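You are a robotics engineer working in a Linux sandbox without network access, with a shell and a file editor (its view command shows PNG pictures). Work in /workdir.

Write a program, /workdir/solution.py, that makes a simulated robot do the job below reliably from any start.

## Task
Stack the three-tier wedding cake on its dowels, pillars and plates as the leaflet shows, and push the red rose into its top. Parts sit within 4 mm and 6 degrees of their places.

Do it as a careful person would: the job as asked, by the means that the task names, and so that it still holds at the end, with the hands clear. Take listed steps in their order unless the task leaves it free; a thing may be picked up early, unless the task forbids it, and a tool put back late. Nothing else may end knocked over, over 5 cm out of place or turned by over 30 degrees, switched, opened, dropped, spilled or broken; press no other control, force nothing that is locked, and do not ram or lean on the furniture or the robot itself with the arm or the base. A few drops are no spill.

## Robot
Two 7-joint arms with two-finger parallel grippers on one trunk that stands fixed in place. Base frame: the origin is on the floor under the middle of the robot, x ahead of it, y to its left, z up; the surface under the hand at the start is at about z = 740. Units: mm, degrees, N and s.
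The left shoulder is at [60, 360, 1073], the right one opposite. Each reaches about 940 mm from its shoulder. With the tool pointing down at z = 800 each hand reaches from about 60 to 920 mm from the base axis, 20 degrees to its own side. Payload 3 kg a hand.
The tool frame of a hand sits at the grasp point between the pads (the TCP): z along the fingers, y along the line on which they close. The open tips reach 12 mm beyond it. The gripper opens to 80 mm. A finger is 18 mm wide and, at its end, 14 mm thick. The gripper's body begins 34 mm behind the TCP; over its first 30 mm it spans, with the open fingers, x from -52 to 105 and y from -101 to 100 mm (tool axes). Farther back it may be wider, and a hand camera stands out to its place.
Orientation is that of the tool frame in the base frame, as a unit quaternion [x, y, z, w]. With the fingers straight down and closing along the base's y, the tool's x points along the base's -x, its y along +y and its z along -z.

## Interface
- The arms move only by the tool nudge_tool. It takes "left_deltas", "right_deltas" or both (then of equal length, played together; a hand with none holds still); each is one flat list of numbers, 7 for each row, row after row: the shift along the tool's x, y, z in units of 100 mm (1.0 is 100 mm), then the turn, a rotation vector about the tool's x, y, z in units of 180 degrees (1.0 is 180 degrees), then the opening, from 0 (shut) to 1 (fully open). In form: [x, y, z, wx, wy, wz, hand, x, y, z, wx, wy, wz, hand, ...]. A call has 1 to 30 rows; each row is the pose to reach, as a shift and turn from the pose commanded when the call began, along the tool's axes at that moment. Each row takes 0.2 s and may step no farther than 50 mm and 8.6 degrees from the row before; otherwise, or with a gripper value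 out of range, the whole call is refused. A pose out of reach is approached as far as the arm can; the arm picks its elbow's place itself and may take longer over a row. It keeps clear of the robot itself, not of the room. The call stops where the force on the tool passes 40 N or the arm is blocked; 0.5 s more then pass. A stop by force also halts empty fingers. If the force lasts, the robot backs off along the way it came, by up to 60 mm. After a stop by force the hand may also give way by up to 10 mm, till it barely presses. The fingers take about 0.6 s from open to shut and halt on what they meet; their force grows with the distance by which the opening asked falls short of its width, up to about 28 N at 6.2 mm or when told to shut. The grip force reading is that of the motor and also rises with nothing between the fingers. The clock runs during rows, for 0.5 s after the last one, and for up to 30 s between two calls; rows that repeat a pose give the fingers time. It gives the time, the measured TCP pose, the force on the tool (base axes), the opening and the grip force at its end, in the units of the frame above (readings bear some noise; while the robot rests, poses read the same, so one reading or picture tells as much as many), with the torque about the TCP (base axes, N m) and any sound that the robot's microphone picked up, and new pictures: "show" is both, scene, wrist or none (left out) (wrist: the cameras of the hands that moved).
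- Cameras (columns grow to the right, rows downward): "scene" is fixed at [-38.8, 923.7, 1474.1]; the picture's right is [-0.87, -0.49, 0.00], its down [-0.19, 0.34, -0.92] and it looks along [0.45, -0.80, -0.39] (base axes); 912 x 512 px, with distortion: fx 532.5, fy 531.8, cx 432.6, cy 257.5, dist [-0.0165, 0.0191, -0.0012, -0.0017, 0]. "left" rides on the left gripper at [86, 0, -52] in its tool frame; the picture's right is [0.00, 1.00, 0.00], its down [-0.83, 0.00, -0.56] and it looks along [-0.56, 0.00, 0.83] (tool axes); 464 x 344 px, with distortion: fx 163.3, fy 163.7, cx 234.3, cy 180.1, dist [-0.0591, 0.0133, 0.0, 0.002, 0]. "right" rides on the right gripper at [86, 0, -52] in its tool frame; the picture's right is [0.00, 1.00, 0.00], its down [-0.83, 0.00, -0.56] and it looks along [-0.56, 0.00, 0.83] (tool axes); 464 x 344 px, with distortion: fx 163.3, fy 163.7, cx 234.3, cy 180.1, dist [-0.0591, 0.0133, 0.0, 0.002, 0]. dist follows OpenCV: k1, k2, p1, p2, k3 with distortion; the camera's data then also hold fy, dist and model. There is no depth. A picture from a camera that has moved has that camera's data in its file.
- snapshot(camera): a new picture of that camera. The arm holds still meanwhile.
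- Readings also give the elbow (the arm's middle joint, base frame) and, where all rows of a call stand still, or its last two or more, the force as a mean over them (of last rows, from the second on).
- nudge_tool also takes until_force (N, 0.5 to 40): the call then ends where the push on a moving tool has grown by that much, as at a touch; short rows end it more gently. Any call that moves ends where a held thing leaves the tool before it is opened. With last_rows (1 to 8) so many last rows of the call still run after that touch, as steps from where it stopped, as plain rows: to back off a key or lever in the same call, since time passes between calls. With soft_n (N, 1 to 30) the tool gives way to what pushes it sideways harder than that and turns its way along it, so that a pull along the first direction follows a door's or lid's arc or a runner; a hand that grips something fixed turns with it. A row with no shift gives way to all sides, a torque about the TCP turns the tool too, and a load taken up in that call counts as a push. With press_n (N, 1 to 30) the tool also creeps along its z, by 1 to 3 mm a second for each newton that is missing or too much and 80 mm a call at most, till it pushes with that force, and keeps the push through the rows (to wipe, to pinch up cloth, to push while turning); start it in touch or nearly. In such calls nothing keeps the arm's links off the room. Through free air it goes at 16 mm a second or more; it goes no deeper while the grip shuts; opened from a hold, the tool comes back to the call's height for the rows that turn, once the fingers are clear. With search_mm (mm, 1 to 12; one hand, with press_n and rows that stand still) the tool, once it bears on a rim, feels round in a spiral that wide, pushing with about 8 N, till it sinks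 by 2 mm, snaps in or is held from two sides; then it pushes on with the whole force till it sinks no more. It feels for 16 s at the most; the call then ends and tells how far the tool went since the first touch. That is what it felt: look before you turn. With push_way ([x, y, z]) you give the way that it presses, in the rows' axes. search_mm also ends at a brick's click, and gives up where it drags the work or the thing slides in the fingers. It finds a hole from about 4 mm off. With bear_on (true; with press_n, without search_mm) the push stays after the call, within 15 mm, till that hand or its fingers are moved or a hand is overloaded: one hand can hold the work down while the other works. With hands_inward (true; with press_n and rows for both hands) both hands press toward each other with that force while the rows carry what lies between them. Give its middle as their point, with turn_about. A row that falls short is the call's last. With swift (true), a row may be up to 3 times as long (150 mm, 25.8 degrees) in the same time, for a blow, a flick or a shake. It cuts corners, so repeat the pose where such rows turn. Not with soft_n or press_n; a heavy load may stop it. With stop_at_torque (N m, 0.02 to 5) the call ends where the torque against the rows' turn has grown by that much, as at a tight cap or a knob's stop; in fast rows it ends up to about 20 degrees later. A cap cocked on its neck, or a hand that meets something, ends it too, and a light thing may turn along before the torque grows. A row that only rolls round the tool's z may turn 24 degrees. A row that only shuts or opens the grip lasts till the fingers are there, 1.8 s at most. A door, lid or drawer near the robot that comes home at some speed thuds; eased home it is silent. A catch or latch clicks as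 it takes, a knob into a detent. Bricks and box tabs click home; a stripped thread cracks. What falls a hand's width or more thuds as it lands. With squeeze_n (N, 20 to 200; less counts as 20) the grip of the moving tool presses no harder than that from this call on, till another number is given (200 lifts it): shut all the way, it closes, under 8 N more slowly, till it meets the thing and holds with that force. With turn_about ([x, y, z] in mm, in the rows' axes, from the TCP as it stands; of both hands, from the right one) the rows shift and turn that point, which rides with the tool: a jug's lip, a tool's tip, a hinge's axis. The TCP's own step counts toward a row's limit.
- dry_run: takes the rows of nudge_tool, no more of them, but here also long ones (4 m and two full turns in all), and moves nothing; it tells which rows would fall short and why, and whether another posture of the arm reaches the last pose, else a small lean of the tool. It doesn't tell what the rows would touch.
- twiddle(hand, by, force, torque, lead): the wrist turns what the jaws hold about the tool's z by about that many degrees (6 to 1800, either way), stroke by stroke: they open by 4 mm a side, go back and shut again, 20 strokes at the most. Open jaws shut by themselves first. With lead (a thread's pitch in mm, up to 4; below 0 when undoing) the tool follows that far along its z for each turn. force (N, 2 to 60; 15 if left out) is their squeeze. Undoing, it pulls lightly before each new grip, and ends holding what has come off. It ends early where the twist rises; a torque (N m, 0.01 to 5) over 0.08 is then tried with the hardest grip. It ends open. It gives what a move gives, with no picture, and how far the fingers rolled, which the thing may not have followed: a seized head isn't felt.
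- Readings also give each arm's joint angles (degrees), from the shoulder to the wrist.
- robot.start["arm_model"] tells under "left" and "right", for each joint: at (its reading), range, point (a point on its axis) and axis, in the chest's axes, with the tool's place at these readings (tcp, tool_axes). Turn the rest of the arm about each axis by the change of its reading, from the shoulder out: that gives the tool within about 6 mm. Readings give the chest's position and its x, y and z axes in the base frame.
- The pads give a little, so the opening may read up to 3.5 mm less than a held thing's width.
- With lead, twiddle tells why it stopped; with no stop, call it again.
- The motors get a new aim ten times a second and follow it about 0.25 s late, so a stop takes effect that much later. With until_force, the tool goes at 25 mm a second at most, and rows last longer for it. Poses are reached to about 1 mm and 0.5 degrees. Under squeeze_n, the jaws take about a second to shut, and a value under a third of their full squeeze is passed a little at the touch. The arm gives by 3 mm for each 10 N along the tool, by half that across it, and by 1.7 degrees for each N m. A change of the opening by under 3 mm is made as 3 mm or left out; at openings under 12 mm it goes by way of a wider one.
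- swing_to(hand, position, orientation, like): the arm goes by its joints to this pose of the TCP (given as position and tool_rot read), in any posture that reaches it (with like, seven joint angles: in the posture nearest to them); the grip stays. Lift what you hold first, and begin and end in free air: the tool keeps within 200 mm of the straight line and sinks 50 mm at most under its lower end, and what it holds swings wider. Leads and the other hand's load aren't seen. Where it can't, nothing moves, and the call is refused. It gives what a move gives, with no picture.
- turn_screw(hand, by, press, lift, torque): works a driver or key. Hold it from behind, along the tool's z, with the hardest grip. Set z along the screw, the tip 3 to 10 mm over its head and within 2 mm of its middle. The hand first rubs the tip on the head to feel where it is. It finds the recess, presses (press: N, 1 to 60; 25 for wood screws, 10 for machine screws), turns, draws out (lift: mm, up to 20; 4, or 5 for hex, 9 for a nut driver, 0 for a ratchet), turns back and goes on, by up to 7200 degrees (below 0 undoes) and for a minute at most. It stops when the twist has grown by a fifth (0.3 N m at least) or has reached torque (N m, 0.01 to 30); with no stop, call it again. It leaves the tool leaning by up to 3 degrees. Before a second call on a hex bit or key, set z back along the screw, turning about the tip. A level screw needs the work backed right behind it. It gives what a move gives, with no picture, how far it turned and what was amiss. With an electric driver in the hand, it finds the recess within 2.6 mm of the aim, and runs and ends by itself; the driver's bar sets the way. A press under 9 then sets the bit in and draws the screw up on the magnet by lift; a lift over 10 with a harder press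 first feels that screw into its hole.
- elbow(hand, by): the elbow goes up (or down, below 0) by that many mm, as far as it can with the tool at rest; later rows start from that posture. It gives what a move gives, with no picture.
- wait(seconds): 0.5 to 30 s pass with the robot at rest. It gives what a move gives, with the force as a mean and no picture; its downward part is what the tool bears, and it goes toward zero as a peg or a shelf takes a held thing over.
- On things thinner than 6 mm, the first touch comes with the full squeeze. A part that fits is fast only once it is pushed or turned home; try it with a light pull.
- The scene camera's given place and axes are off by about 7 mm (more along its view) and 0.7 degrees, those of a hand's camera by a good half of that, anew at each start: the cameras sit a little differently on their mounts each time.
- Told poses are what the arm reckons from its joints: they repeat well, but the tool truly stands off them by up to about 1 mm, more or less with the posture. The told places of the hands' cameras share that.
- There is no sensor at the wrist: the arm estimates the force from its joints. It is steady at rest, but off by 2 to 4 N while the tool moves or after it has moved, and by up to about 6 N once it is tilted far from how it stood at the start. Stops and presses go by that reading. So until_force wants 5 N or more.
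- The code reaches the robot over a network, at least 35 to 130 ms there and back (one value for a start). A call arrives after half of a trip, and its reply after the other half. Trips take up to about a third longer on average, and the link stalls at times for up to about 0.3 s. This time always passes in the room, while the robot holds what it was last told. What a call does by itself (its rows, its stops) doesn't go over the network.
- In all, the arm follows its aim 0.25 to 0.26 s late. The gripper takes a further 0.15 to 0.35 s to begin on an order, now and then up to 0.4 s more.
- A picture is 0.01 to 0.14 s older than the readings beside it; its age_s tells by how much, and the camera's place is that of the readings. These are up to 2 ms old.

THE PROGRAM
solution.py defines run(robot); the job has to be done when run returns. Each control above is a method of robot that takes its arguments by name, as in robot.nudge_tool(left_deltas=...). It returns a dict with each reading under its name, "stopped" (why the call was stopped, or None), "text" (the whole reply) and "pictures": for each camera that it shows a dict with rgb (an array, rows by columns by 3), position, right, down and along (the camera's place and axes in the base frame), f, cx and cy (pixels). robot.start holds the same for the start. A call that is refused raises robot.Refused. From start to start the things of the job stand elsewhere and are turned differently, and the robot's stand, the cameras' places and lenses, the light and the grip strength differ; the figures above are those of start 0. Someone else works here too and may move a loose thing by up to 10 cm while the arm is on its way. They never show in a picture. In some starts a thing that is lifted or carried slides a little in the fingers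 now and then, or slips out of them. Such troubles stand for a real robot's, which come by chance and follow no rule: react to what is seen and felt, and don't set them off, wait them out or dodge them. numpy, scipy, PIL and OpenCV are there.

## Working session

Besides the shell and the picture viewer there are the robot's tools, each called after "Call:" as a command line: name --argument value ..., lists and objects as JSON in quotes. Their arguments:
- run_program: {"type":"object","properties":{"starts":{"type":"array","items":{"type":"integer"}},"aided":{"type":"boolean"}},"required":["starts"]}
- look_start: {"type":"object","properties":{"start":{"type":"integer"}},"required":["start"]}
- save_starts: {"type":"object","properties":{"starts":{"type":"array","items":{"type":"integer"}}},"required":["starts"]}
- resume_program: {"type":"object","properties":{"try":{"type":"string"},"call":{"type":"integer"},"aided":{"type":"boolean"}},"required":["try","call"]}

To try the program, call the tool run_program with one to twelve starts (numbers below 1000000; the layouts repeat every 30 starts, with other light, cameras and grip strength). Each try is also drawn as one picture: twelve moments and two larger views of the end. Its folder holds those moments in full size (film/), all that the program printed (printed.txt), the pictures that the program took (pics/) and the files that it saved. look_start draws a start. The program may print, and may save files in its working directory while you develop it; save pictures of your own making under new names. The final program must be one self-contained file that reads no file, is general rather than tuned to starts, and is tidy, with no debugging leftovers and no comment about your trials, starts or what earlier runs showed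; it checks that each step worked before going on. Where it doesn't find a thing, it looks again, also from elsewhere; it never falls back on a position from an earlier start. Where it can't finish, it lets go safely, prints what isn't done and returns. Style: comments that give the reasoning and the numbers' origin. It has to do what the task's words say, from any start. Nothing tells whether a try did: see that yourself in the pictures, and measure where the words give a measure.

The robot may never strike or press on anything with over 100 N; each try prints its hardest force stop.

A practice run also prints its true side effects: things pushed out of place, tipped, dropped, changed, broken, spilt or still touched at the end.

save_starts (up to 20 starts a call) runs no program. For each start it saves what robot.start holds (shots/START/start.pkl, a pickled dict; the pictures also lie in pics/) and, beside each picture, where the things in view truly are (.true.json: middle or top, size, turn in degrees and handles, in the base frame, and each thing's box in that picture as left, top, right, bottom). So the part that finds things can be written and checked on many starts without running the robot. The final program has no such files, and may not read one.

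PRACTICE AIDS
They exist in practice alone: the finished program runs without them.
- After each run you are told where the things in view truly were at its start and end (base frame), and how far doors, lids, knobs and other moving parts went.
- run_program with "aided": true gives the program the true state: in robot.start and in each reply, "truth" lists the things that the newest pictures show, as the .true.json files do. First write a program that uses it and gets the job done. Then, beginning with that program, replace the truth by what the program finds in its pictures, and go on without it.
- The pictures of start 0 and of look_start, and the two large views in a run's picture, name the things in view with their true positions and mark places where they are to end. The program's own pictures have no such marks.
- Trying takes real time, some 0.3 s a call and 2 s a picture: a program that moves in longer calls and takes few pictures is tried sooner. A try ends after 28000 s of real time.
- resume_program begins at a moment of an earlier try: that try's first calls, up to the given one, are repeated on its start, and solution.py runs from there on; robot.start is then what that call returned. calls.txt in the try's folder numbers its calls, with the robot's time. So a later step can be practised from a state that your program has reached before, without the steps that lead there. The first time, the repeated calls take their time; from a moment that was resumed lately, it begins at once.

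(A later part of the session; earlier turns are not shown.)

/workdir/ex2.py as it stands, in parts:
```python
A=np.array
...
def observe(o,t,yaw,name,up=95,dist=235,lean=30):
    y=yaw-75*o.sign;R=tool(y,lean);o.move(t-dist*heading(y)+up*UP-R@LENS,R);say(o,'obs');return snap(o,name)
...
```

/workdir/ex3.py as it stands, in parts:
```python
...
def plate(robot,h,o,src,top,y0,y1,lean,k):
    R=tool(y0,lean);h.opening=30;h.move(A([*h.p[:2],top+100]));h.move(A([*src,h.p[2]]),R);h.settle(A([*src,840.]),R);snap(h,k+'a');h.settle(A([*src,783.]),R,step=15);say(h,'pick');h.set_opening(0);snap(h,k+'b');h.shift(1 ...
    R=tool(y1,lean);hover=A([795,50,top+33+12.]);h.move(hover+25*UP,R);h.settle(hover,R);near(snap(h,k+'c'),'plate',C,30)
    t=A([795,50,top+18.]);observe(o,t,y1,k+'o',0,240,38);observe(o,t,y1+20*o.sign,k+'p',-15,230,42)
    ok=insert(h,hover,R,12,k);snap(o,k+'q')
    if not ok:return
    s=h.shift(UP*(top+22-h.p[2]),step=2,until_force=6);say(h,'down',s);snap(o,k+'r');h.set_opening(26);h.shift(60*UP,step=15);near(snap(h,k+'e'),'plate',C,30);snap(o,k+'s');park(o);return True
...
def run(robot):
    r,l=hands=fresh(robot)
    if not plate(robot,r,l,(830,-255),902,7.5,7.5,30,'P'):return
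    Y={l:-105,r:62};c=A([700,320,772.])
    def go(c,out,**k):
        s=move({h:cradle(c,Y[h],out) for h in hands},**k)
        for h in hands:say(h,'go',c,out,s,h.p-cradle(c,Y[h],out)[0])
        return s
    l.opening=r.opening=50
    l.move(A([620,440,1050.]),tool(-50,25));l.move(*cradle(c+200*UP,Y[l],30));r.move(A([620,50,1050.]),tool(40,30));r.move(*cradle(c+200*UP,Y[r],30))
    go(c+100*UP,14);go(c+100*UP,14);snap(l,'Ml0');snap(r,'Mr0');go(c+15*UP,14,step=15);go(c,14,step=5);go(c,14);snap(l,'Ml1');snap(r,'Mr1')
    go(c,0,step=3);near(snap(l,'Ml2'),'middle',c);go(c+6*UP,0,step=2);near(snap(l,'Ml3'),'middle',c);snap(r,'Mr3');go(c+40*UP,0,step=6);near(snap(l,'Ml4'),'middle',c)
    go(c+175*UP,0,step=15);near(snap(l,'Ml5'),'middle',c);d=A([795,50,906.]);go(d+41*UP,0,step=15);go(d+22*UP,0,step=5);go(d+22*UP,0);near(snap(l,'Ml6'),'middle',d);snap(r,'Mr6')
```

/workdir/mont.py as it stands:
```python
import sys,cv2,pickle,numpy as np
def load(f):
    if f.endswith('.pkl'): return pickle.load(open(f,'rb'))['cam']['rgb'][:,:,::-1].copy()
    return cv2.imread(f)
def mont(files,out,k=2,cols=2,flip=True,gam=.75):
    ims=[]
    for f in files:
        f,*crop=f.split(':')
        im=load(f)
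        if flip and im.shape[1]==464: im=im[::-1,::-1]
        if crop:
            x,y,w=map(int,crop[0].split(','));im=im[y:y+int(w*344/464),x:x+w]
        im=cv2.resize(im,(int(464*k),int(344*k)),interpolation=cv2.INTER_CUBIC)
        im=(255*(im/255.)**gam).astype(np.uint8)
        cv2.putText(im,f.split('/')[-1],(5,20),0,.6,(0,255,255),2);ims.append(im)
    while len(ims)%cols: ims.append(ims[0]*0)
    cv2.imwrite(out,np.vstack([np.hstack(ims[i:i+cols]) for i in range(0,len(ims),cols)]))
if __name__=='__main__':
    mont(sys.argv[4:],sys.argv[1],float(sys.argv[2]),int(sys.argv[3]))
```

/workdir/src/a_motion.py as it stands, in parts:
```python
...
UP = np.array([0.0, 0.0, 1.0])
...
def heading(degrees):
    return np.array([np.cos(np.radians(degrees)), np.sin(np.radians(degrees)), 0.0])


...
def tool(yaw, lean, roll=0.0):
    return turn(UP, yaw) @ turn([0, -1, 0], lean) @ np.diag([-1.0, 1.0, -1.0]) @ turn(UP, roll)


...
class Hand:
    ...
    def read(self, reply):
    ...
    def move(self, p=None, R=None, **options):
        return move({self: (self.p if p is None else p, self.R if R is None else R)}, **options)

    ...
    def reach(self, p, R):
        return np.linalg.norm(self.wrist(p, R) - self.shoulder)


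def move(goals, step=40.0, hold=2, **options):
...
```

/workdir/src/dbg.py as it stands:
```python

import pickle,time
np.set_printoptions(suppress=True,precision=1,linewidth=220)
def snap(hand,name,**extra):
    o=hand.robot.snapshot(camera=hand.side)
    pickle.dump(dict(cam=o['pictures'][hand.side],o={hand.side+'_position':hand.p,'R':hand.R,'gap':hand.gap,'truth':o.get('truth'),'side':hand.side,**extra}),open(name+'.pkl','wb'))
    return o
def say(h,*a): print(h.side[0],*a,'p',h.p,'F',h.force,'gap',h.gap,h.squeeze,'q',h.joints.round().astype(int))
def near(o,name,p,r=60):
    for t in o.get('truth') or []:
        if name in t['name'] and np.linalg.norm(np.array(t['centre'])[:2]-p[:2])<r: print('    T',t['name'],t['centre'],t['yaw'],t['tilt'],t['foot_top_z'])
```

Call:
resume_program --try "012_start3" --call 260 --aided true

```text
start 3: the program ran to its end; ended at 475 s after 67 calls; force stops 0; side effects: none; picture: runs/013_start3/film.png
truly, at the start (base frame, mm): bottom cake tier middle [795.0, 50.0, 796.0], turned -90.0 degrees; long cake dowel middle [630.0, -115.0, 814.0], turned -90.0 degrees; long cake pillar middle [697.0, -115.0, 780.0], turned -90.0 degrees; long cake dowel middle [630.0, -163.0, 814.0], turned -90.0 degrees; long cake pillar middle [697.0, -177.0, 780.0], turned -90.0 degrees; long cake dowel middle [630.0, -211.0, 814.0], turned -90.0 degrees; long cake pillar middle [697.0, -239.0, 780.0], turned -90.0 degrees; long cake dowel middle [630.0, -259.0, 814.0], turned -90.0 degrees; long cake pillar middle [697.0, -301.0, 780.0], turned -90.0 degrees; large separator plate middle [830.0, -255.0, 765.0], turned -90.0 degrees; middle cake tier middle [700.0, 320.0, 808.0], turned -90.0 degrees; short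 cake dowel middle [780.0, -115.0, 797.0], turned -90.0 degrees; short cake pillar middle [630.0, 110.0, 772.0], turned -90.0 degrees; short cake dowel middle [830.0, -115.0, 797.0], turned -90.0 degrees; short cake pillar middle [630.0, 50.0, 772.0], turned -90.0 degrees; short cake dowel middle [880.0, -115.0, 797.0], turned -90.0 degrees
truly, at the end (base frame, mm): bottom cake tier middle [795.0, 50.0, 796.0], turned -90.0 degrees; long cake pillar middle [832.0, 13.0, 872.0], turned -122.0 degrees; long cake pillar middle [832.0, 86.0, 872.0], turned -70.0 degrees; long cake pillar middle [759.0, 12.0, 872.0], turned -13.0 degrees; long cake pillar middle [758.0, 86.0, 872.0], turned -48.0 degrees; large separator plate middle [795.0, 50.0, 906.0], turned -90.0 degrees; middle cake tier middle [704.0, 324.0, 808.0], turned -88.0 degrees; short cake dowel middle [780.0, -115.0, 797.0], turned -90.0 degrees; short cake pillar middle [630.0, 110.0, 772.0], turned -90.0 degrees; short cake dowel middle [830.0, -115.0, 797.0], turned -90.0 degrees; short cake pillar middle [630.0, 50.0, 772.0], turned -90.0 degrees; short cake dowel middle [880.0, -115.0, 797.0], turned -90.0 degrees; short cake pillar middle [630.0, -10.0, 772.0], turned -90.0 degrees; small separator plate middle [860.0, 375.0, 765.0], turned -90.0 degrees; top cake tier middle [865.0, 240.0, 777.0], turned -90.0 degrees; wedding cake board middle [755.0, 50.0, 758.0], turned -90.0 degrees
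 p [725.3 413.1 770.2] F [ 1.2 -0.3  0.4] gap 49.8 0.0 q [ -31   59   25   80   11   63 -126]
r go [700. 320. 772.] 14 None [-0.2  0.  -0.1] p [654.5 234.8 770.6] F [ 0.3  1.7 -0.1] gap 49.8 0.0 q [ 31  72  20  66 -10  12 -21]
l go [700. 320. 772.] 14 None [ 0.2 -0.1 -0.4] p [725.2 413.1 770.3] F [ 1.1 -0.4  0.4] gap 49.8 0.0 q [ -31   59   25   80   11   63 -126]
r go [700. 320. 772.] 0 None [ 0.2 -0.2  0.2] p [661.5 247.  770.9] F [ 1.1  0.2 -0.4] gap 49.8 0.1 q [ 32  75  20  60  -9  15 -22]
l go [700. 320. 772.] 0 None [-0.5  0.1  0.1] p [720.9 399.8 770.8] F [ 1.9 -0.7 -1.3] gap 49.8 0.1 q [ -30   57   25   83   11   61 -125]
    T middle cake tier [700.0, 320.0, 808.0] -90.0 0 [772.0, 844.0]
r go [700. 320. 778.] 0 None [ 0.1 -0.5 -0.7] p [661.4 246.7 776. ] F [-0.7 -1.8 -4.6] gap 50.1 0.6 q [ 32  74  20  60  -9  15 -21]
l go [700. 320. 778.] 0 None [0.6 0.4 0.1] p [722.  400.1 776.8] F [ 1.1  2.2 -3.4] gap 49.8 0.1 q [ -31   57   26   83   11   62 -125]
    T middle cake tier [701.0, 319.0, 810.0] -90.0 1 [773.0, 847.0]
r go [700. 320. 812.] 0 None [0.  0.8 0.7] p [661.3 248.  811.4] F [-0.5  0.3 -2.1] gap 49.8 0.0 q [ 31  69  21  65  -9  15 -21]
l go [700. 320. 812.] 0 None [-0.7 -0.5  0.6] p [720.7 399.2 811.3] F [ 1.3 -0.  -1.3] gap 49.8 0.2 q [ -32   53   27   85   12   63 -124]
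    T middle cake tier [704.0, 324.0, 808.0] -88.0 0 [772.0, 844.0]
r go [700. 320. 947.] 0 None [-0.6 -0.2 -0.3] p [660.7 247.  945.4] F [-0.6 -0.1 -0.1] gap 49.8 0.1 q [ 29  54  22  72  -8  24 -18]
l go [700. 320. 947.] 0 None [-0.6  0.3  0. ] p [720.8 400.  945.7] F [ 0.4 -0.4 -0.2] gap 49.8 0.0 q [ -34   41   30   85   14   74 -120]
    T middle cake tier [704.0, 324.0, 808.0] -88.0 0 [772.0, 844.0]
r go [795.  50. 947.] 0 None [1.  0.3 1.3] p [757.3 -22.5 947. ] F [-1.3  0.6 -0.6] gap 49.8 0.0 q [ -8  45  38  94  -1  22 -46]
l go [795.  50. 947.] 0 None [ 0.1 -0.2  0. ] p [816.5 129.5 945.7] F [ 1.  -0.5 -1.1] gap 49.8 0.1 q [ -4  64  30  46   9  77 -97]
r go [795.  50. 928.] 0 None [0.1 0.3 0.6] p [756.4 -22.5 927.3] F [1.  0.2 0.1] gap 49.8 0.1 q [ -7  46  38  94  -1  20 -46]
l go [795.  50. 928.] 0 None [ 0.2 -0.3  0.4] p [816.6 129.4 927.1] F [-0.2  1.   0.1] gap 49.8 0.1 q [ -4  65  30  46   9  75 -98]
r go [795.  50. 928.] 0 None [-0.1  0.1 -0.6] p [756.2 -22.7 926.1] F [ 0.6  1.9 -0.1] gap 49.8 0.1 q [ -7  46  38  94  -2  20 -46]
l go [795.  50. 928.] 0 None [ 0.4 -0.4 -0.5] p [816.8 129.3 926.2] F [ 0.4  0.7 -0.3] gap 49.8 0.0 q [ -4  65  30  46   9  75 -98]
```

```bash
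cd /workdir; head -40 runs/013*/printed.txt | cut -c1-190
```

```text
r pick p [ 829.8 -254.8  782.4] F [-2.  -1.1 -0.5] gap 29.7 0.1 q [ 7 56  0 89 -2  5  1]
r lift p [ 829.3 -254.7  972.1] F [-1.2 -1.5 -0.2] gap 12.9 42.7 q [ 7 34  1 95 -1 21  1]
    T large separator plate [795.0, 49.0, 930.0] -91.0 0 [915.0, 945.0]
l obs p [741.3 178.9 932.9] F [ 2.5 -1.1 -0.1] gap 35.8 0.1 q [-24  36  39 106  25  27 -83]
l obs p [706.8 147.1 923.9] F [ 1.  -1.4 -0.4] gap 35.8 0.2 q [-22  34  45 118  38   2 -74]
r probe 0 0 -0.5 p [795.   49.6 930.3] F [ 0.8 -0.5 -0.3] gap 12.9 41.6 q [ 36  52  -8  70 -10  31  32]
r down None p [795.2  49.8 924.3] F [-0.  -0.4 -0.1] gap 12.9 42.2 q [ 36  52  -8  70 -10  30  32]
    T large separator plate [795.0, 50.0, 906.0] -90.0 0 [891.0, 921.0]
r go [700. 320. 872.] 14 None [ 0.1  0.7 -0.1] p [654.8 235.5 870.6] F [ 0.2  0.6 -0.8] gap 49.8 0.1 q [ 29  59  21  75  -9  16 -19]
l go [700. 320. 872.] 14 None [ 0.   0.5 -0.2] p [725.  413.7 870.5] F [ 1.5 -1.  -0.7] gap 49.8 0.1 q [ -33   48   27   84   13   69 -123]
r go [700. 320. 872.] 14 None [ 0.5 -0.4  0. ] p [655.2 234.4 870.7] F [ 0.9  0.8 -0.2] gap 49.8 0.0 q [ 29  58  21  75  -9  16 -19]
l go [700. 320. 872.] 14 None [ 0.3 -0.7 -0.1] p [725.3 412.5 870.6] F [ 2.1 -1.  -0.5] gap 49.8 0.0 q [ -33   48   27   84   13   69 -122]
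r go [700. 320. 787.] 14 None [-0.5 -0.2  0.2] p [654.2 234.6 785.9] F [0.3 1.4 0.2] gap 49.8 0.0 q [ 30  69  20  68 -10  12 -21]
l go [700. 320. 787.] 14 None [-0.2  0.4  0.3] p [724.8 413.6 786. ] F [ 1.6 -1.   0.2] gap 49.8 0.0 q [ -31   57   25   81   11   64 -125]
r go [700. 320. 772.] 14 None [-0.2  0.  -0.2] p [654.5 234.8 770.5] F [0.3 1.8 0. ] gap 49.8 0.1 q [ 31  72  20  66 -10  11 -21]
l go [700. 320. 772.] 14 None [ 0.3 -0.1 -0.5] p [725.3 413.1 770.2] F [ 1.2 -0.3  0.4] gap 49.8 0.0 q [ -31   59   25   80   11   63 -126]
r go [700. 320. 772.] 14 None [-0.2  0.  -0.1] p [654.5 234.8 770.6] F [ 0.3  1.7 -0.1] gap 49.8 0.0 q [ 31  72  20  66 -10  12 -21]
l go [700. 320. 772.] 14 None [ 0.2 -0.1 -0.4] p [725.2 413.1 770.3] F [ 1.1 -0.4  0.4] gap 49.8 0.0 q [ -31   59   25   80   11   63 -126]
r go [700. 320. 772.] 0 None [ 0.2 -0.2  0.2] p [661.5 247.  770.9] F [ 1.1  0.2 -0.4] gap 49.8 0.1 q [ 32  75  20  60  -9  15 -22]
l go [700. 320. 772.] 0 None [-0.5  0.1  0.1] p [720.9 399.8 770.8] F [ 1.9 -0.7 -1.3] gap 49.8 0.1 q [ -30   57   25   83   11   61 -125]
    T middle cake tier [700.0, 320.0, 808.0] -90.0 0 [772.0, 844.0]
r go [700. 320. 778.] 0 None [ 0.1 -0.5 -0.7] p [661.4 246.7 776. ] F [-0.7 -1.8 -4.6] gap 50.1 0.6 q [ 32  74  20  60  -9  15 -21]
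l go [700. 320. 778.] 0 None [0.6 0.4 0.1] p [722.  400.1 776.8] F [ 1.1  2.2 -3.4] gap 49.8 0.1 q [ -31   57   26   83   11   62 -125]
    T middle cake tier [701.0, 319.0, 810.0] -90.0 1 [773.0, 847.0]
r go [700. 320. 812.] 0 None [0.  0.8 0.7] p [661.3 248.  811.4] F [-0.5  0.3 -2.1] gap 49.8 0.0 q [ 31  69  21  65  -9  15 -21]
l go [700. 320. 812.] 0 None [-0.7 -0.5  0.6] p [720.7 399.2 811.3] F [ 1.3 -0.  -1.3] gap 49.8 0.2 q [ -32   53   27   85   12   63 -124]
    T middle cake tier [704.0, 324.0, 808.0] -88.0 0 [772.0, 844.0]
r go [700. 320. 947.] 0 None [-0.6 -0.2 -0.3] p [660.7 247.  945.4] F [-0.6 -0.1 -0.1] gap 49.8 0.1 q [ 29  54  22  72  -8  24 -18]
l go [700. 320. 947.] 0 None [-0.6  0.3  0. ] p [720.8 400.  945.7] F [ 0.4 -0.4 -0.2] gap 49.8 0.0 q [ -34   41   30   85   14   74 -120]
    T middle cake tier [704.0, 324.0, 808.0] -88.0 0 [772.0, 844.0]
r go [795.  50. 947.] 0 None [1.  0.3 1.3] p [757.3 -22.5 947. ] F [-1.3  0.6 -0.6] gap 49.8 0.0 q [ -8  45  38  94  -1  22 -46]
l go [795.  50. 947.] 0 None [ 0.1 -0.2  0. ] p [816.5 129.5 945.7] F [ 1.  -0.5 -1.1] gap 49.8 0.1 q [ -4  64  30  46   9  77 -97]
r go [795.  50. 928.] 0 None [0.1 0.3 0.6] p [756.4 -22.5 927.3] F [1.  0.2 0.1] gap 49.8 0.1 q [ -7  46  38  94  -1  20 -46]
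l go [795.  50. 928.] 0 None [ 0.2 -0.3  0.4] p [816.6 129.4 927.1] F [-0.2  1.   0.1] gap 49.8 0.1 q [ -4  65  30  46   9  75 -98]
r go [795.  50. 928.] 0 None [-0.1  0.1 -0.6] p [756.2 -22.7 926.1] F [ 0.6  1.9 -0.1] gap 49.8 0.1 q [ -7  46  38  94  -2  20 -46]
l go [795.  50. 928.] 0 None [ 0.4 -0.4 -0.5] p [816.8 129.3 926.2] F [ 0.4  0.7 -0.3] gap 49.8 0.0 q [ -4  65  30  46   9  75 -98]
```

```bash
cd /workdir; D=runs/013_start3; python3 mont.py v/a.png 1.4 3 $D/Ml2.pkl $D/Ml3.pkl $D/Mr3.pkl $D/Po.pkl $D/Pp.pkl $D/Pc.pkl && echo ok
```

```text
ok
```

View /workdir/v/a.png

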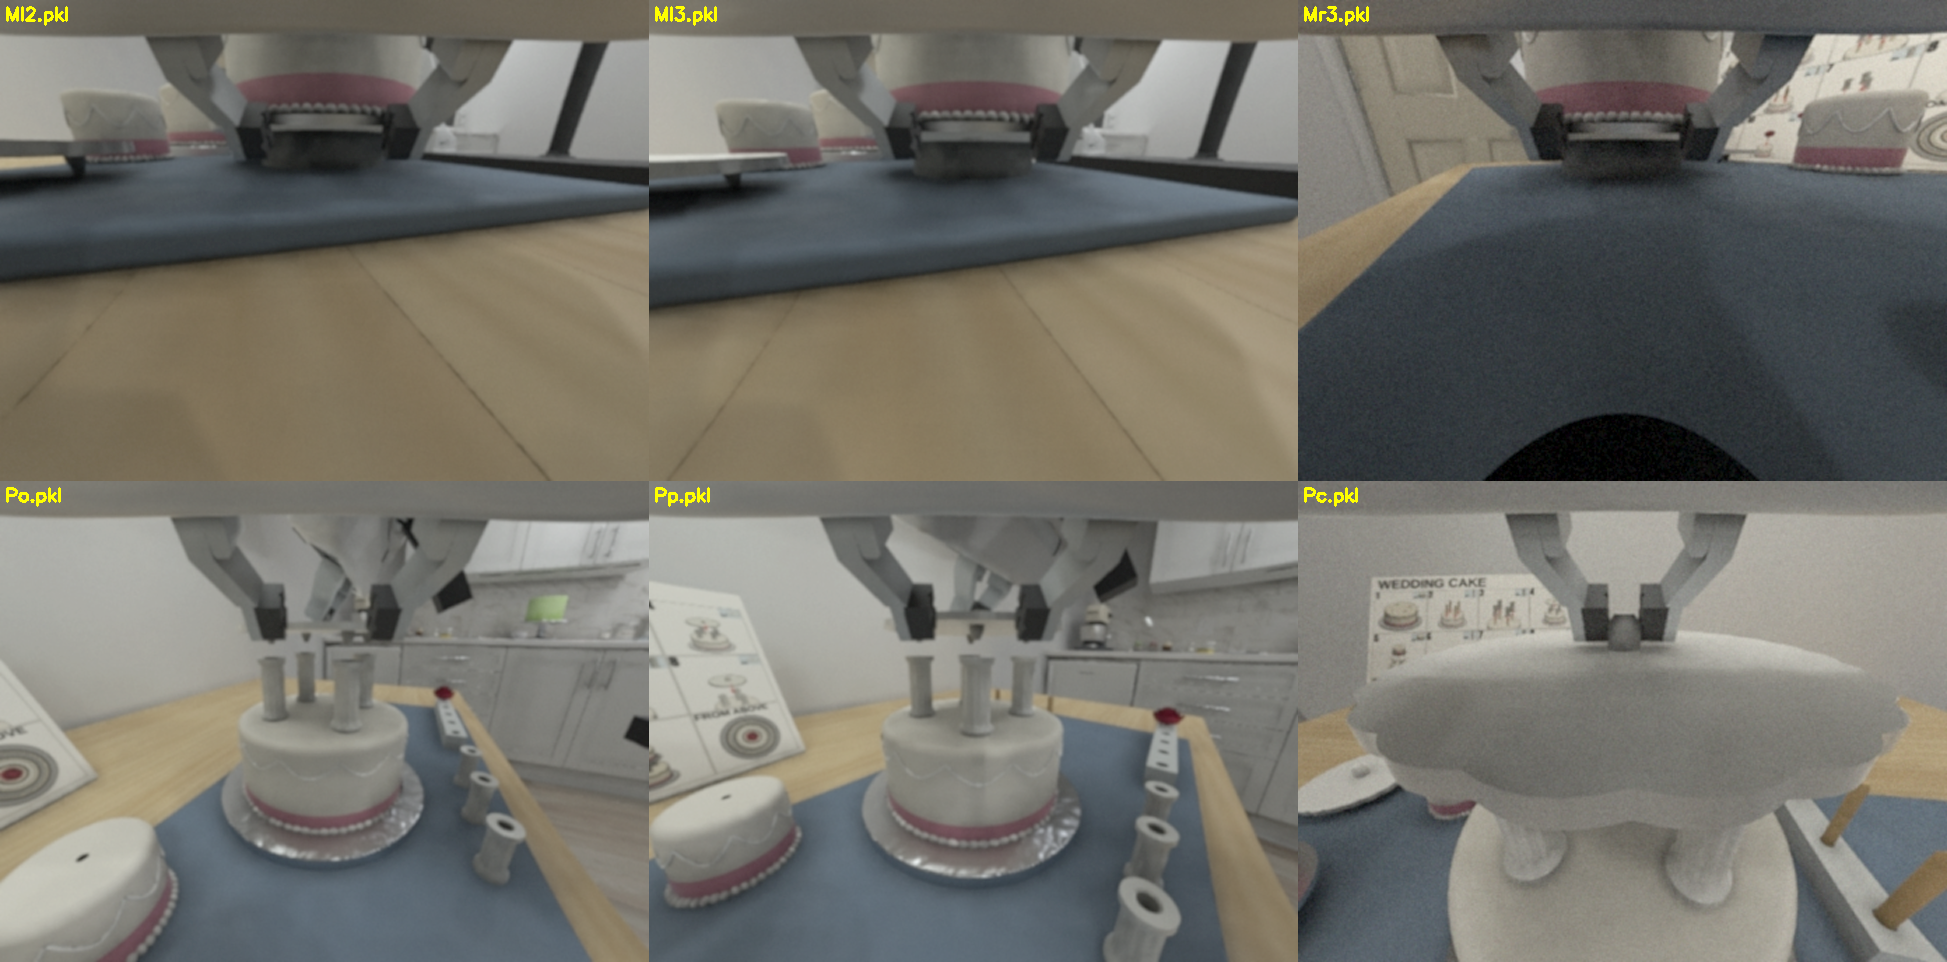

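```bash
cd /workdir; python3 - <<'E'
s=open('ex3.py').read()
s=s.replace("t=A([795,50,top+18.]);observe(o,t,y1,k+'o',0,240,38);observe(o,t,y1+20*o.sign,k+'p',-15,230,42)","t=A([795,50,top+18.]);o.opening=80;observe(o,t,y1,k+'o',0,240,30)")
i=s.index("    go(c+100*UP,14);go")
s=s[:i]+'''    go(c+15*UP,14,step=30);go(c,14,step=5);go(c,3,step=4);go(c,1)
    def both(d,**k):
        s=move({h:(h.p+d,h.R) for h in hands},**k)
        for h in hands:say(h,'both',d,s,'H %.1f'%-(h.force@heading(Y[h])))
        print('   sep',np.linalg.norm((l.p-r.p)[:2]).round(1),'mid',(l.p+r.p)/2,'dz',(l.p-r.p)[2].round(1))
    P=dict(press_n=12,hands_inward=True)
    both(0*UP,hold=8,**P);near(snap(l,'Ml2'),'middle',c);off=c-(l.p+r.p)/2
    both(8*UP,step=2,**P);near(snap(l,'Ml3'),'middle',c);both(30*UP,step=6,**P);near(snap(l,'Ml4'),'middle',c)
    both(125*UP,step=12,**P);near(snap(l,'Ml5'),'middle',c);d=A([795,50,906.])
    to=lambda p:p-off-(l.p+r.p)/2
    both(to(d+35*UP),step=12,**P);near(snap(l,'Ml6'),'middle',d);both(to(d+22*UP),step=5,**P);near(snap(l,'Ml7'),'middle',d);snap(r,'Mr7')
    for i in range(7):
        both(-2*UP,step=2);near(snap(l,'Ml8'),'middle',d)
        if l.force[2]+r.force[2]>-3:break
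    for i in range(7):
        move({h:(h.p-1.5*heading(Y[h])-.9*UP,h.R) for h in hands})
        for h in hands:say(h,'out','H %.1f'%-(h.force@heading(Y[h])))
        near(snap(l,'Ml9%d'%i),'middle',d)
    move({h:(h.p-25*heading(Y[h]),h.R) for h in hands},step=8);move({h:(h.p+120*UP-20*heading(Y[h]),h.R) for h in hands});near(snap(r,'Mr9'),'',d)
'''
open('ex3.py','w').write(s)
E
cat src/a_motion.py src/dbg.py ex2.py ex3.py > solution.py; python3 -c "import solution"
```

```text
(no output)
```

Call:
resume_program --try "012_start3" --call 260 --aided true

```text
start 3: the program ran to its end; ended at 480 s after 73 calls; force stops 0; side effects: none; picture: runs/014_start3/film.png
truly, at the start (base frame, mm): bottom cake tier middle [795.0, 50.0, 796.0], turned -90.0 degrees; long cake dowel middle [630.0, -115.0, 814.0], turned -90.0 degrees; long cake pillar middle [697.0, -115.0, 780.0], turned -90.0 degrees; long cake dowel middle [630.0, -163.0, 814.0], turned -90.0 degrees; long cake pillar middle [697.0, -177.0, 780.0], turned -90.0 degrees; long cake dowel middle [630.0, -211.0, 814.0], turned -90.0 degrees; long cake pillar middle [697.0, -239.0, 780.0], turned -90.0 degrees; long cake dowel middle [630.0, -259.0, 814.0], turned -90.0 degrees; long cake pillar middle [697.0, -301.0, 780.0], turned -90.0 degrees; large separator plate middle [830.0, -255.0, 765.0], turned -90.0 degrees; middle cake tier middle [700.0, 320.0, 808.0], turned -90.0 degrees; short cake dowel middle [780.0, -115.0, 797.0], turned -90.0 degrees; short cake pillar middle [630.0, 110.0, 772.0], turned -90.0 degrees; short cake dowel middle [830.0, -115.0, 797.0], turned -90.0 degrees; short cake pillar middle [630.0, 50.0, 772.0], turned -90.0 degrees; short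 cake dowel middle [880.0, -115.0, 797.0], turned -90.0 degrees
truly, at the end (base frame, mm): bottom cake tier middle [795.0, 50.0, 796.0], turned -90.0 degrees; long cake pillar middle [832.0, 13.0, 872.0], turned -121.0 degrees; long cake pillar middle [832.0, 87.0, 872.0], turned -69.0 degrees; long cake pillar middle [758.0, 14.0, 872.0], turned -13.0 degrees; long cake pillar middle [758.0, 87.0, 872.0], turned -48.0 degrees; large separator plate middle [795.0, 51.0, 906.0], turned -90.0 degrees; middle cake tier middle [795.0, 51.0, 943.0], turned -91.0 degrees; short cake dowel middle [780.0, -115.0, 797.0], turned -90.0 degrees; short cake pillar middle [630.0, 110.0, 772.0], turned -90.0 degrees; short cake dowel middle [830.0, -115.0, 797.0], turned -90.0 degrees; short cake pillar middle [630.0, 50.0, 772.0], turned -90.0 degrees; short cake dowel middle [880.0, -115.0, 797.0], turned -90.0 degrees; short cake pillar middle [630.0, -10.0, 772.0], turned -90.0 degrees; small separator plate middle [860.0, 375.0, 765.0], turned -90.0 degrees; top cake tier middle [865.0, 240.0, 777.0], turned -90.0 degrees; large red sugar rose middle [631.0, -314.0, 783.0], turned -90.0 degrees
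8 926.1] F [ 6.2 11.3 -1.2] gap 50.4 1.2 q [ -6  63  33  52   7  72 -96]
   sep 134.0 mid [787.1  54.6 924.5] dz 3.3
    T middle cake tier [799.0, 49.0, 958.0] -88.0 4 [917.0, 999.0]
r out H 9.3 p [764.   -8.5 922.9] F [-4.7 -8.1 -0.5] gap 50.1 1.2 q [ -3  47  34  90   2  21 -48]
l out H 9.6 p [809.5 118.  924.9] F [ 5.5  8.5 -0.8] gap 50.1 0.6 q [ -6  63  33  52   7  72 -96]
    T middle cake tier [799.0, 49.0, 958.0] -89.0 3 [918.0, 998.0]
r out H 7.2 p [763.5  -9.3 922.9] F [-3.6 -6.2  0.5] gap 50.1 1.3 q [ -3  47  34  90   2  21 -48]
l out H 8.7 p [809.5 118.1 923.9] F [ 5.5  7.5 -1. ] gap 50.1 0.7 q [ -6  64  32  52   7  72 -96]
    T middle cake tier [798.0, 49.0, 958.0] -88.0 3 [918.0, 997.0]
r out H 5.8 p [762.3  -9.7 922.4] F [-2.4 -5.3  2.2] gap 50.1 1.0 q [ -3  47  34  91   2  21 -48]
l out H 6.3 p [809.3 118.2 922.6] F [ 3.6  5.6 -1.2] gap 50.1 0.3 q [ -6  64  33  52   7  72 -96]
    T middle cake tier [798.0, 49.0, 957.0] -89.0 2 [918.0, 997.0]
r out H 6.0 p [761.5 -10.1 922.8] F [-2.3 -5.5  3.7] gap 50.1 0.7 q [ -4  47  35  92   3  20 -49]
l out H 3.8 p [809.2 119.2 922.3] F [ 2.9  3.2 -0.5] gap 50.1 0.6 q [ -6  64  33  52   7  72 -96]
    T middle cake tier [797.0, 49.0, 958.0] -89.0 2 [919.0, 998.0]
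r out H 2.4 p [760.5 -10.4 921.6] F [-1.6 -1.8  3.2] gap 50.1 0.6 q [ -3  47  34  91   2  20 -48]
l out H 3.9 p [809.3 119.9 921.4] F [ 1.9  3.6 -0.6] gap 50.1 0.4 q [ -6  64  33  52   7  72 -96]
    T middle cake tier [796.0, 50.0, 957.0] -89.0 2 [917.0, 996.0]
r out H 1.6 p [759.3 -12.2 920.3] F [-1.1 -1.2  2.8] gap 50.1 0.2 q [ -4  47  34  92   3  20 -49]
l out H 1.8 p [809.2 120.2 920.4] F [ 1.7  1.4 -0.8] gap 50.1 0.5 q [ -6  64  33  52   8  72 -97]
    T middle cake tier [795.0, 49.0, 956.0] -89.0 2 [916.0, 996.0]
r out H 1.8 p [759.3 -12.9 918.5] F [-2.7 -0.6  2.7] gap 50.1 0.3 q [ -4  47  34  92   3  20 -49]
l out H 2.4 p [809.3 120.6 919.7] F [ 1.6  2.  -1.9] gap 50.1 1.1 q [ -6  64  32  52   7  72 -97]
    T middle cake tier [795.0, 49.0, 955.0] -89.0 3 [914.0, 996.0]
    T bottom cake tier [795.0, 50.0, 796.0] -90.0 0 [750.0, 842.0]
    T long cake pillar [832.0, 13.0, 872.0] -121.0 0 [842.0, 902.0]
    T long cake pillar [832.0, 87.0, 872.0] -69.0 0 [842.0, 902.0]
    T long cake pillar [758.0, 14.0, 872.0] -13.0 0 [842.0, 902.0]
    T long cake pillar [758.0, 87.0, 872.0] -48.0 0 [842.0, 902.0]
    T large separator plate [795.0, 51.0, 906.0] -90.0 0 [891.0, 921.0]
    T middle cake tier [795.0, 51.0, 943.0] -91.0 0 [907.0, 979.0]
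```

```bash
cd /workdir; sed -n '8,62p' runs/014*/printed.txt | cut -c1-130 | grep -v " go "
```

```text
r both [0. 0. 0.] None H 8.2 p [664.5 253.8 769.5] F [-3.4 -7.5 -1.7] gap 50.1 0.5 q [ 34  76  18  55  -5  17 -24]
l both [0. 0. 0.] None H 7.9 p [719.2 396.2 770.4] F [ 4.6  6.9 -1.7] gap 50.1 0.9 q [ -33   58   28   84    9   60 -123]
   sep 152.5 mid [691.9 325.  770. ] dz 0.9
    T middle cake tier [701.0, 320.0, 808.0] -90.0 0 [772.0, 844.0]
r both [0. 0. 8.] None H 9.5 p [665.2 256.4 776. ] F [-2.8 -9.3 -2.3] gap 50.1 0.7 q [ 35  76  18  55  -5  17 -24]
l both [0. 0. 8.] None H 9.2 p [717.6 393.7 778.1] F [ 5.   8.1 -2.4] gap 50.1 0.5 q [ -33   57   28   85    9   60 -123]
   sep 147.0 mid [691.4 325.  777. ] dz 2.1
    T middle cake tier [702.0, 320.0, 812.0] -90.0 1 [774.0, 849.0]
r both [ 0.  0. 30.] None H 9.0 p [666.  258.2 805.1] F [-3.  -8.5 -3.5] gap 50.1 1.2 q [ 34  72  18  58  -5  18 -23]
l both [ 0.  0. 30.] None H 10.4 p [717.3 392.  808.4] F [ 4.8  9.4 -2.2] gap 50.1 1.0 q [ -34   53   29   87   10   61 -122]
   sep 143.3 mid [691.6 325.1 806.8] dz 3.3
    T middle cake tier [703.0, 320.0, 839.0] -90.0 2 [800.0, 878.0]
r both [  0.   0. 125.] None H 9.7 p [667.  260.5 931.3] F [-2.9 -9.4 -3.1] gap 50.1 0.7 q [ 33  58  18  65  -4  25 -20]
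l both [  0.   0. 125.] None H 10.8 p [716.1 390.2 932.8] F [ 4.5 10.  -2.9] gap 50.1 1.4 q [ -37   41   33   88   12   71 -118]
   sep 138.7 mid [691.5 325.4 932. ] dz 1.5
    T middle cake tier [703.0, 320.0, 964.0] -89.0 2 [925.0, 1003.0]
r both [  95.3 -270.4    6.9] None H 11.5 p [764.3  -9.8 936.9] F [-6.1 -9.8 -2.7] gap 50.1 1.0 q [ -3  46  34  90   3  23 -48]
l both [  95.3 -270.4    6.9] None H 11.7 p [810.6 118.5 942. ] F [ 4.9 10.8 -1. ] gap 50.4 1.5 q [ -6  62  33  51   7  73 -95]
   sep 136.4 mid [787.5  54.4 939.5] dz 5.1
    T middle cake tier [799.0, 48.0, 972.0] -88.0 4 [931.0, 1014.0]
r both [ -0.6   0.6 -13.5] None H 11.5 p [764.2  -8.4 923.1] F [ -5.6 -10.1  -3.5] gap 50.1 0.4 q [ -3  47  34  90   2  21 -48]
l both [ -0.6   0.6 -13.5] None H 11.5 p [809.4 118.1 927.7] F [ 6.  10.3 -1.2] gap 50.4 0.9 q [ -6  63  33  52   8  71 -96]
   sep 134.3 mid [786.8  54.8 925.4] dz 4.6
    T middle cake tier [799.0, 49.0, 959.0] -88.0 4 [917.0, 1001.0]
r both [-0. -0. -2.] None H 11.4 p [764.7  -8.5 922.8] F [-5.6 -9.9 -0.6] gap 50.1 0.3 q [ -2  47  34  90   2  21 -48]
l both [-0. -0. -2.] None H 12.5 p [809.5 117.8 926.1] F [ 6.2 11.3 -1.2] gap 50.4 1.2 q [ -6  63  33  52   7  72 -96]
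   sep 134.0 mid [787.1  54.6 924.5] dz 3.3
    T middle cake tier [799.0, 49.0, 958.0] -88.0 4 [917.0, 999.0]
r out H 9.3 p [764.   -8.5 922.9] F [-4.7 -8.1 -0.5] gap 50.1 1.2 q [ -3  47  34  90   2  21 -48]
l out H 9.6 p [809.5 118.  924.9] F [ 5.5  8.5 -0.8] gap 50.1 0.6 q [ -6  63  33  52   7  72 -96]
    T middle cake tier [799.0, 49.0, 958.0] -89.0 3 [918.0, 998.0]
r out H 7.2 p [763.5  -9.3 922.9] F [-3.6 -6.2  0.5] gap 50.1 1.3 q [ -3  47  34  90   2  21 -48]
l out H 8.7 p [809.5 118.1 923.9] F [ 5.5  7.5 -1. ] gap 50.1 0.7 q [ -6  64  32  52   7  72 -96]
    T middle cake tier [798.0, 49.0, 958.0] -88.0 3 [918.0, 997.0]
r out H 5.8 p [762.3  -9.7 922.4] F [-2.4 -5.3  2.2] gap 50.1 1.0 q [ -3  47  34  91   2  21 -48]
l out H 6.3 p [809.3 118.2 922.6] F [ 3.6  5.6 -1.2] gap 50.1 0.3 q [ -6  64  33  52   7  72 -96]
    T middle cake tier [798.0, 49.0, 957.0] -89.0 2 [918.0, 997.0]
r out H 6.0 p [761.5 -10.1 922.8] F [-2.3 -5.5  3.7] gap 50.1 0.7 q [ -4  47  35  92   3  20 -49]
l out H 3.8 p [809.2 119.2 922.3] F [ 2.9  3.2 -0.5] gap 50.1 0.6 q [ -6  64  33  52   7  72 -96]
    T middle cake tier [797.0, 49.0, 958.0] -89.0 2 [919.0, 998.0]
r out H 2.4 p [760.5 -10.4 921.6] F [-1.6 -1.8  3.2] gap 50.1 0.6 q [ -3  47  34  91   2  20 -48]
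l out H 3.9 p [809.3 119.9 921.4] F [ 1.9  3.6 -0.6] gap 50.1 0.4 q [ -6  64  33  52   7  72 -96]
    T middle cake tier [796.0, 50.0, 957.0] -89.0 2 [917.0, 996.0]
r out H 1.6 p [759.3 -12.2 920.3] F [-1.1 -1.2  2.8] gap 50.1 0.2 q [ -4  47  34  92   3  20 -49]
l out H 1.8 p [809.2 120.2 920.4] F [ 1.7  1.4 -0.8] gap 50.1 0.5 q [ -6  64  33  52   8  72 -97]
    T middle cake tier [795.0, 49.0, 956.0] -89.0 2 [916.0, 996.0]
r out H 1.8 p [759.3 -12.9 918.5] F [-2.7 -0.6  2.7] gap 50.1 0.3 q [ -4  47  34  92   3  20 -49]
```

```bash
cd /workdir; D=runs/014_start3; python3 mont.py v/a.png 1.3 3 $D/Ml2.pkl:132,0,200 $D/Ml4.pkl:132,0,200 $D/Ml5.pkl:132,0,200 $D/Mr7.pkl:132,0,200 $D/Ml96.pkl:132,0,200 $D/Po.pkl:132,60,200 && ls $D/film
```

```text
00_390s.png
01_390s.png
02_412s.png
03_412s.png
04_412s.png
05_436s.png
06_436s.png
07_459s.png
08_459s.png
09_459s.png
10_480s.png
11_480s.png
```

View /workdir/v/a.png

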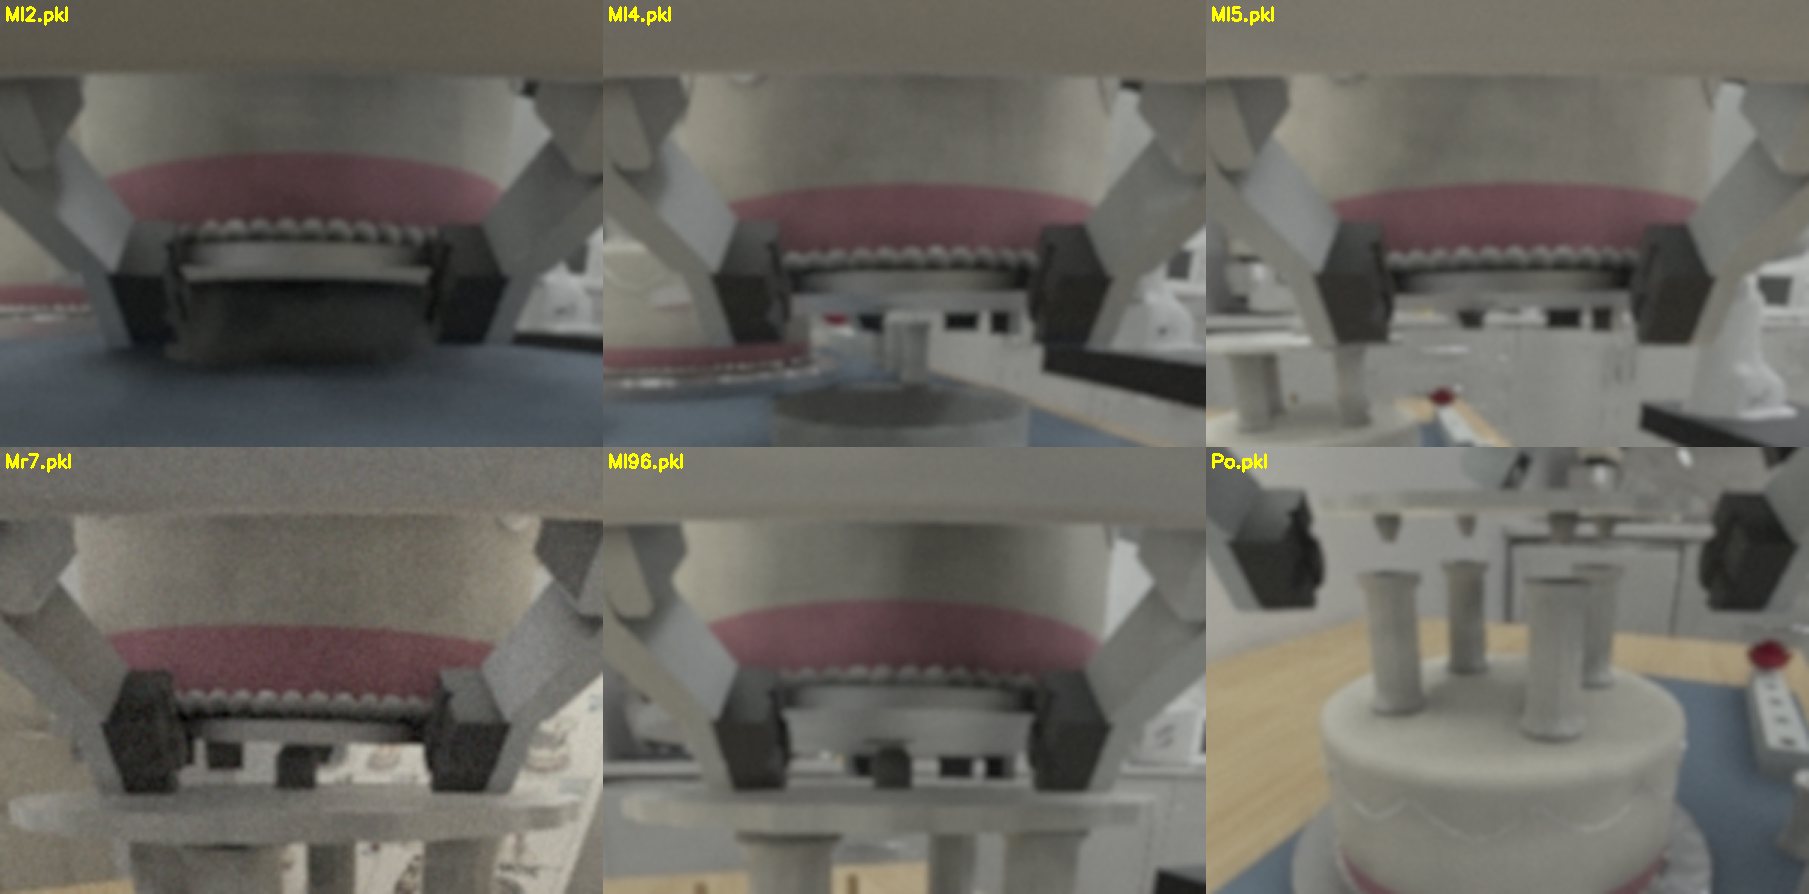

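```bash
cd /workdir; python3 - <<'E'
import cv2
im=cv2.imread('runs/014_start3/film.png');print(im.shape)
h=im.shape[0];cv2.imwrite('v/a.png',im[int(h*.56):])
E
cat > ex4.py <<'E'
def run(robot):
    r,l=hands=[Hand(robot,'right'),Hand(robot,'left')]
    Y={l:-112,r:66};c=A([700,320,812.])
    def pose(h,out,dz=0): return c+dz*UP-heading(Y[h])*(np.sqrt(64**2-20**2)+14.9+out),tool(Y[h],48)
    l.opening=r.opening=40
    l.move(A([620,440,1050.]),tool(-50,25));l.move(*pose(l,30,150));r.move(A([620,50,1050.]),tool(40,30));r.move(*pose(r,30,150))
    move({h:pose(h,15) for h in hands},step=25);move({h:pose(h,6) for h in hands});move({h:pose(h,6) for h in hands})
    F0={h:h.force.copy() for h in hands}
    def rep(t):
        o=robot.snapshot(camera='left') if t[0]=='T' else None
        print(t,'sep %.1f'%np.linalg.norm((l.p-r.p)[:2]),'H',A([-(h.force-F0[h])@heading(Y[h]) for h in hands]),'V',A([(h.force-F0[h])[2] for h in hands]),'z',l.p[2],r.p[2])
        if o:near(o,'middle',c)
    def sq(d,**k): move({h:(h.p+d*heading(Y[h]),h.R) for h in hands},step=2,**k);rep('in %g'%d)
    def up(d): move({h:(h.p+d*UP,h.R) for h in hands},step=4);rep('T up %g'%d)
    for d in(4,2,2,2,2,2):sq(d)
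    sq(0,hold=20)
    for d in(-2,-2,-2,-2,-2,4,4,2):sq(d)
    up(5);up(10);sq(0,hold=25);up(0);sq(2);up(10);sq(0,hold=25);up(0);snap(l,'s0');up(-25);sq(-20)
    move({h:(h.p+100*UP-40*heading(Y[h]),h.R) for h in hands});snap(l,'s1')
E
cat src/a_motion.py src/dbg.py ex2.py ex4.py > solution.py; python3 - <<'E'
from solution import *
class Rb: start=pickle.load(open('shots/0/start.pkl','rb'))
for s,y in(('left',-112),('left',-105),('right',66),('right',75)):
    h=Hand(Rb,s)
    for c in([700,320,812.],[795,50,947.],[795,50,975.]):print(s,y,[round(h.reach(A(c)-heading(y)*76,tool(y,t))) for t in(40,48,55)],end=' ')
    print()
E
```

```text
(1000, 1280, 3)
left -112 [657, 674, 688] left -112 [736, 741, 746] left -112 [738, 742, 746] 
left -105 [634, 648, 661] left -105 [710, 712, 715] left -105 [712, 713, 715] 
right 66 [685, 679, 677] right 66 [607, 596, 589] right 66 [608, 596, 588] 
right 75 [696, 689, 685] right 75 [629, 620, 614] right 75 [630, 620, 613] 
```

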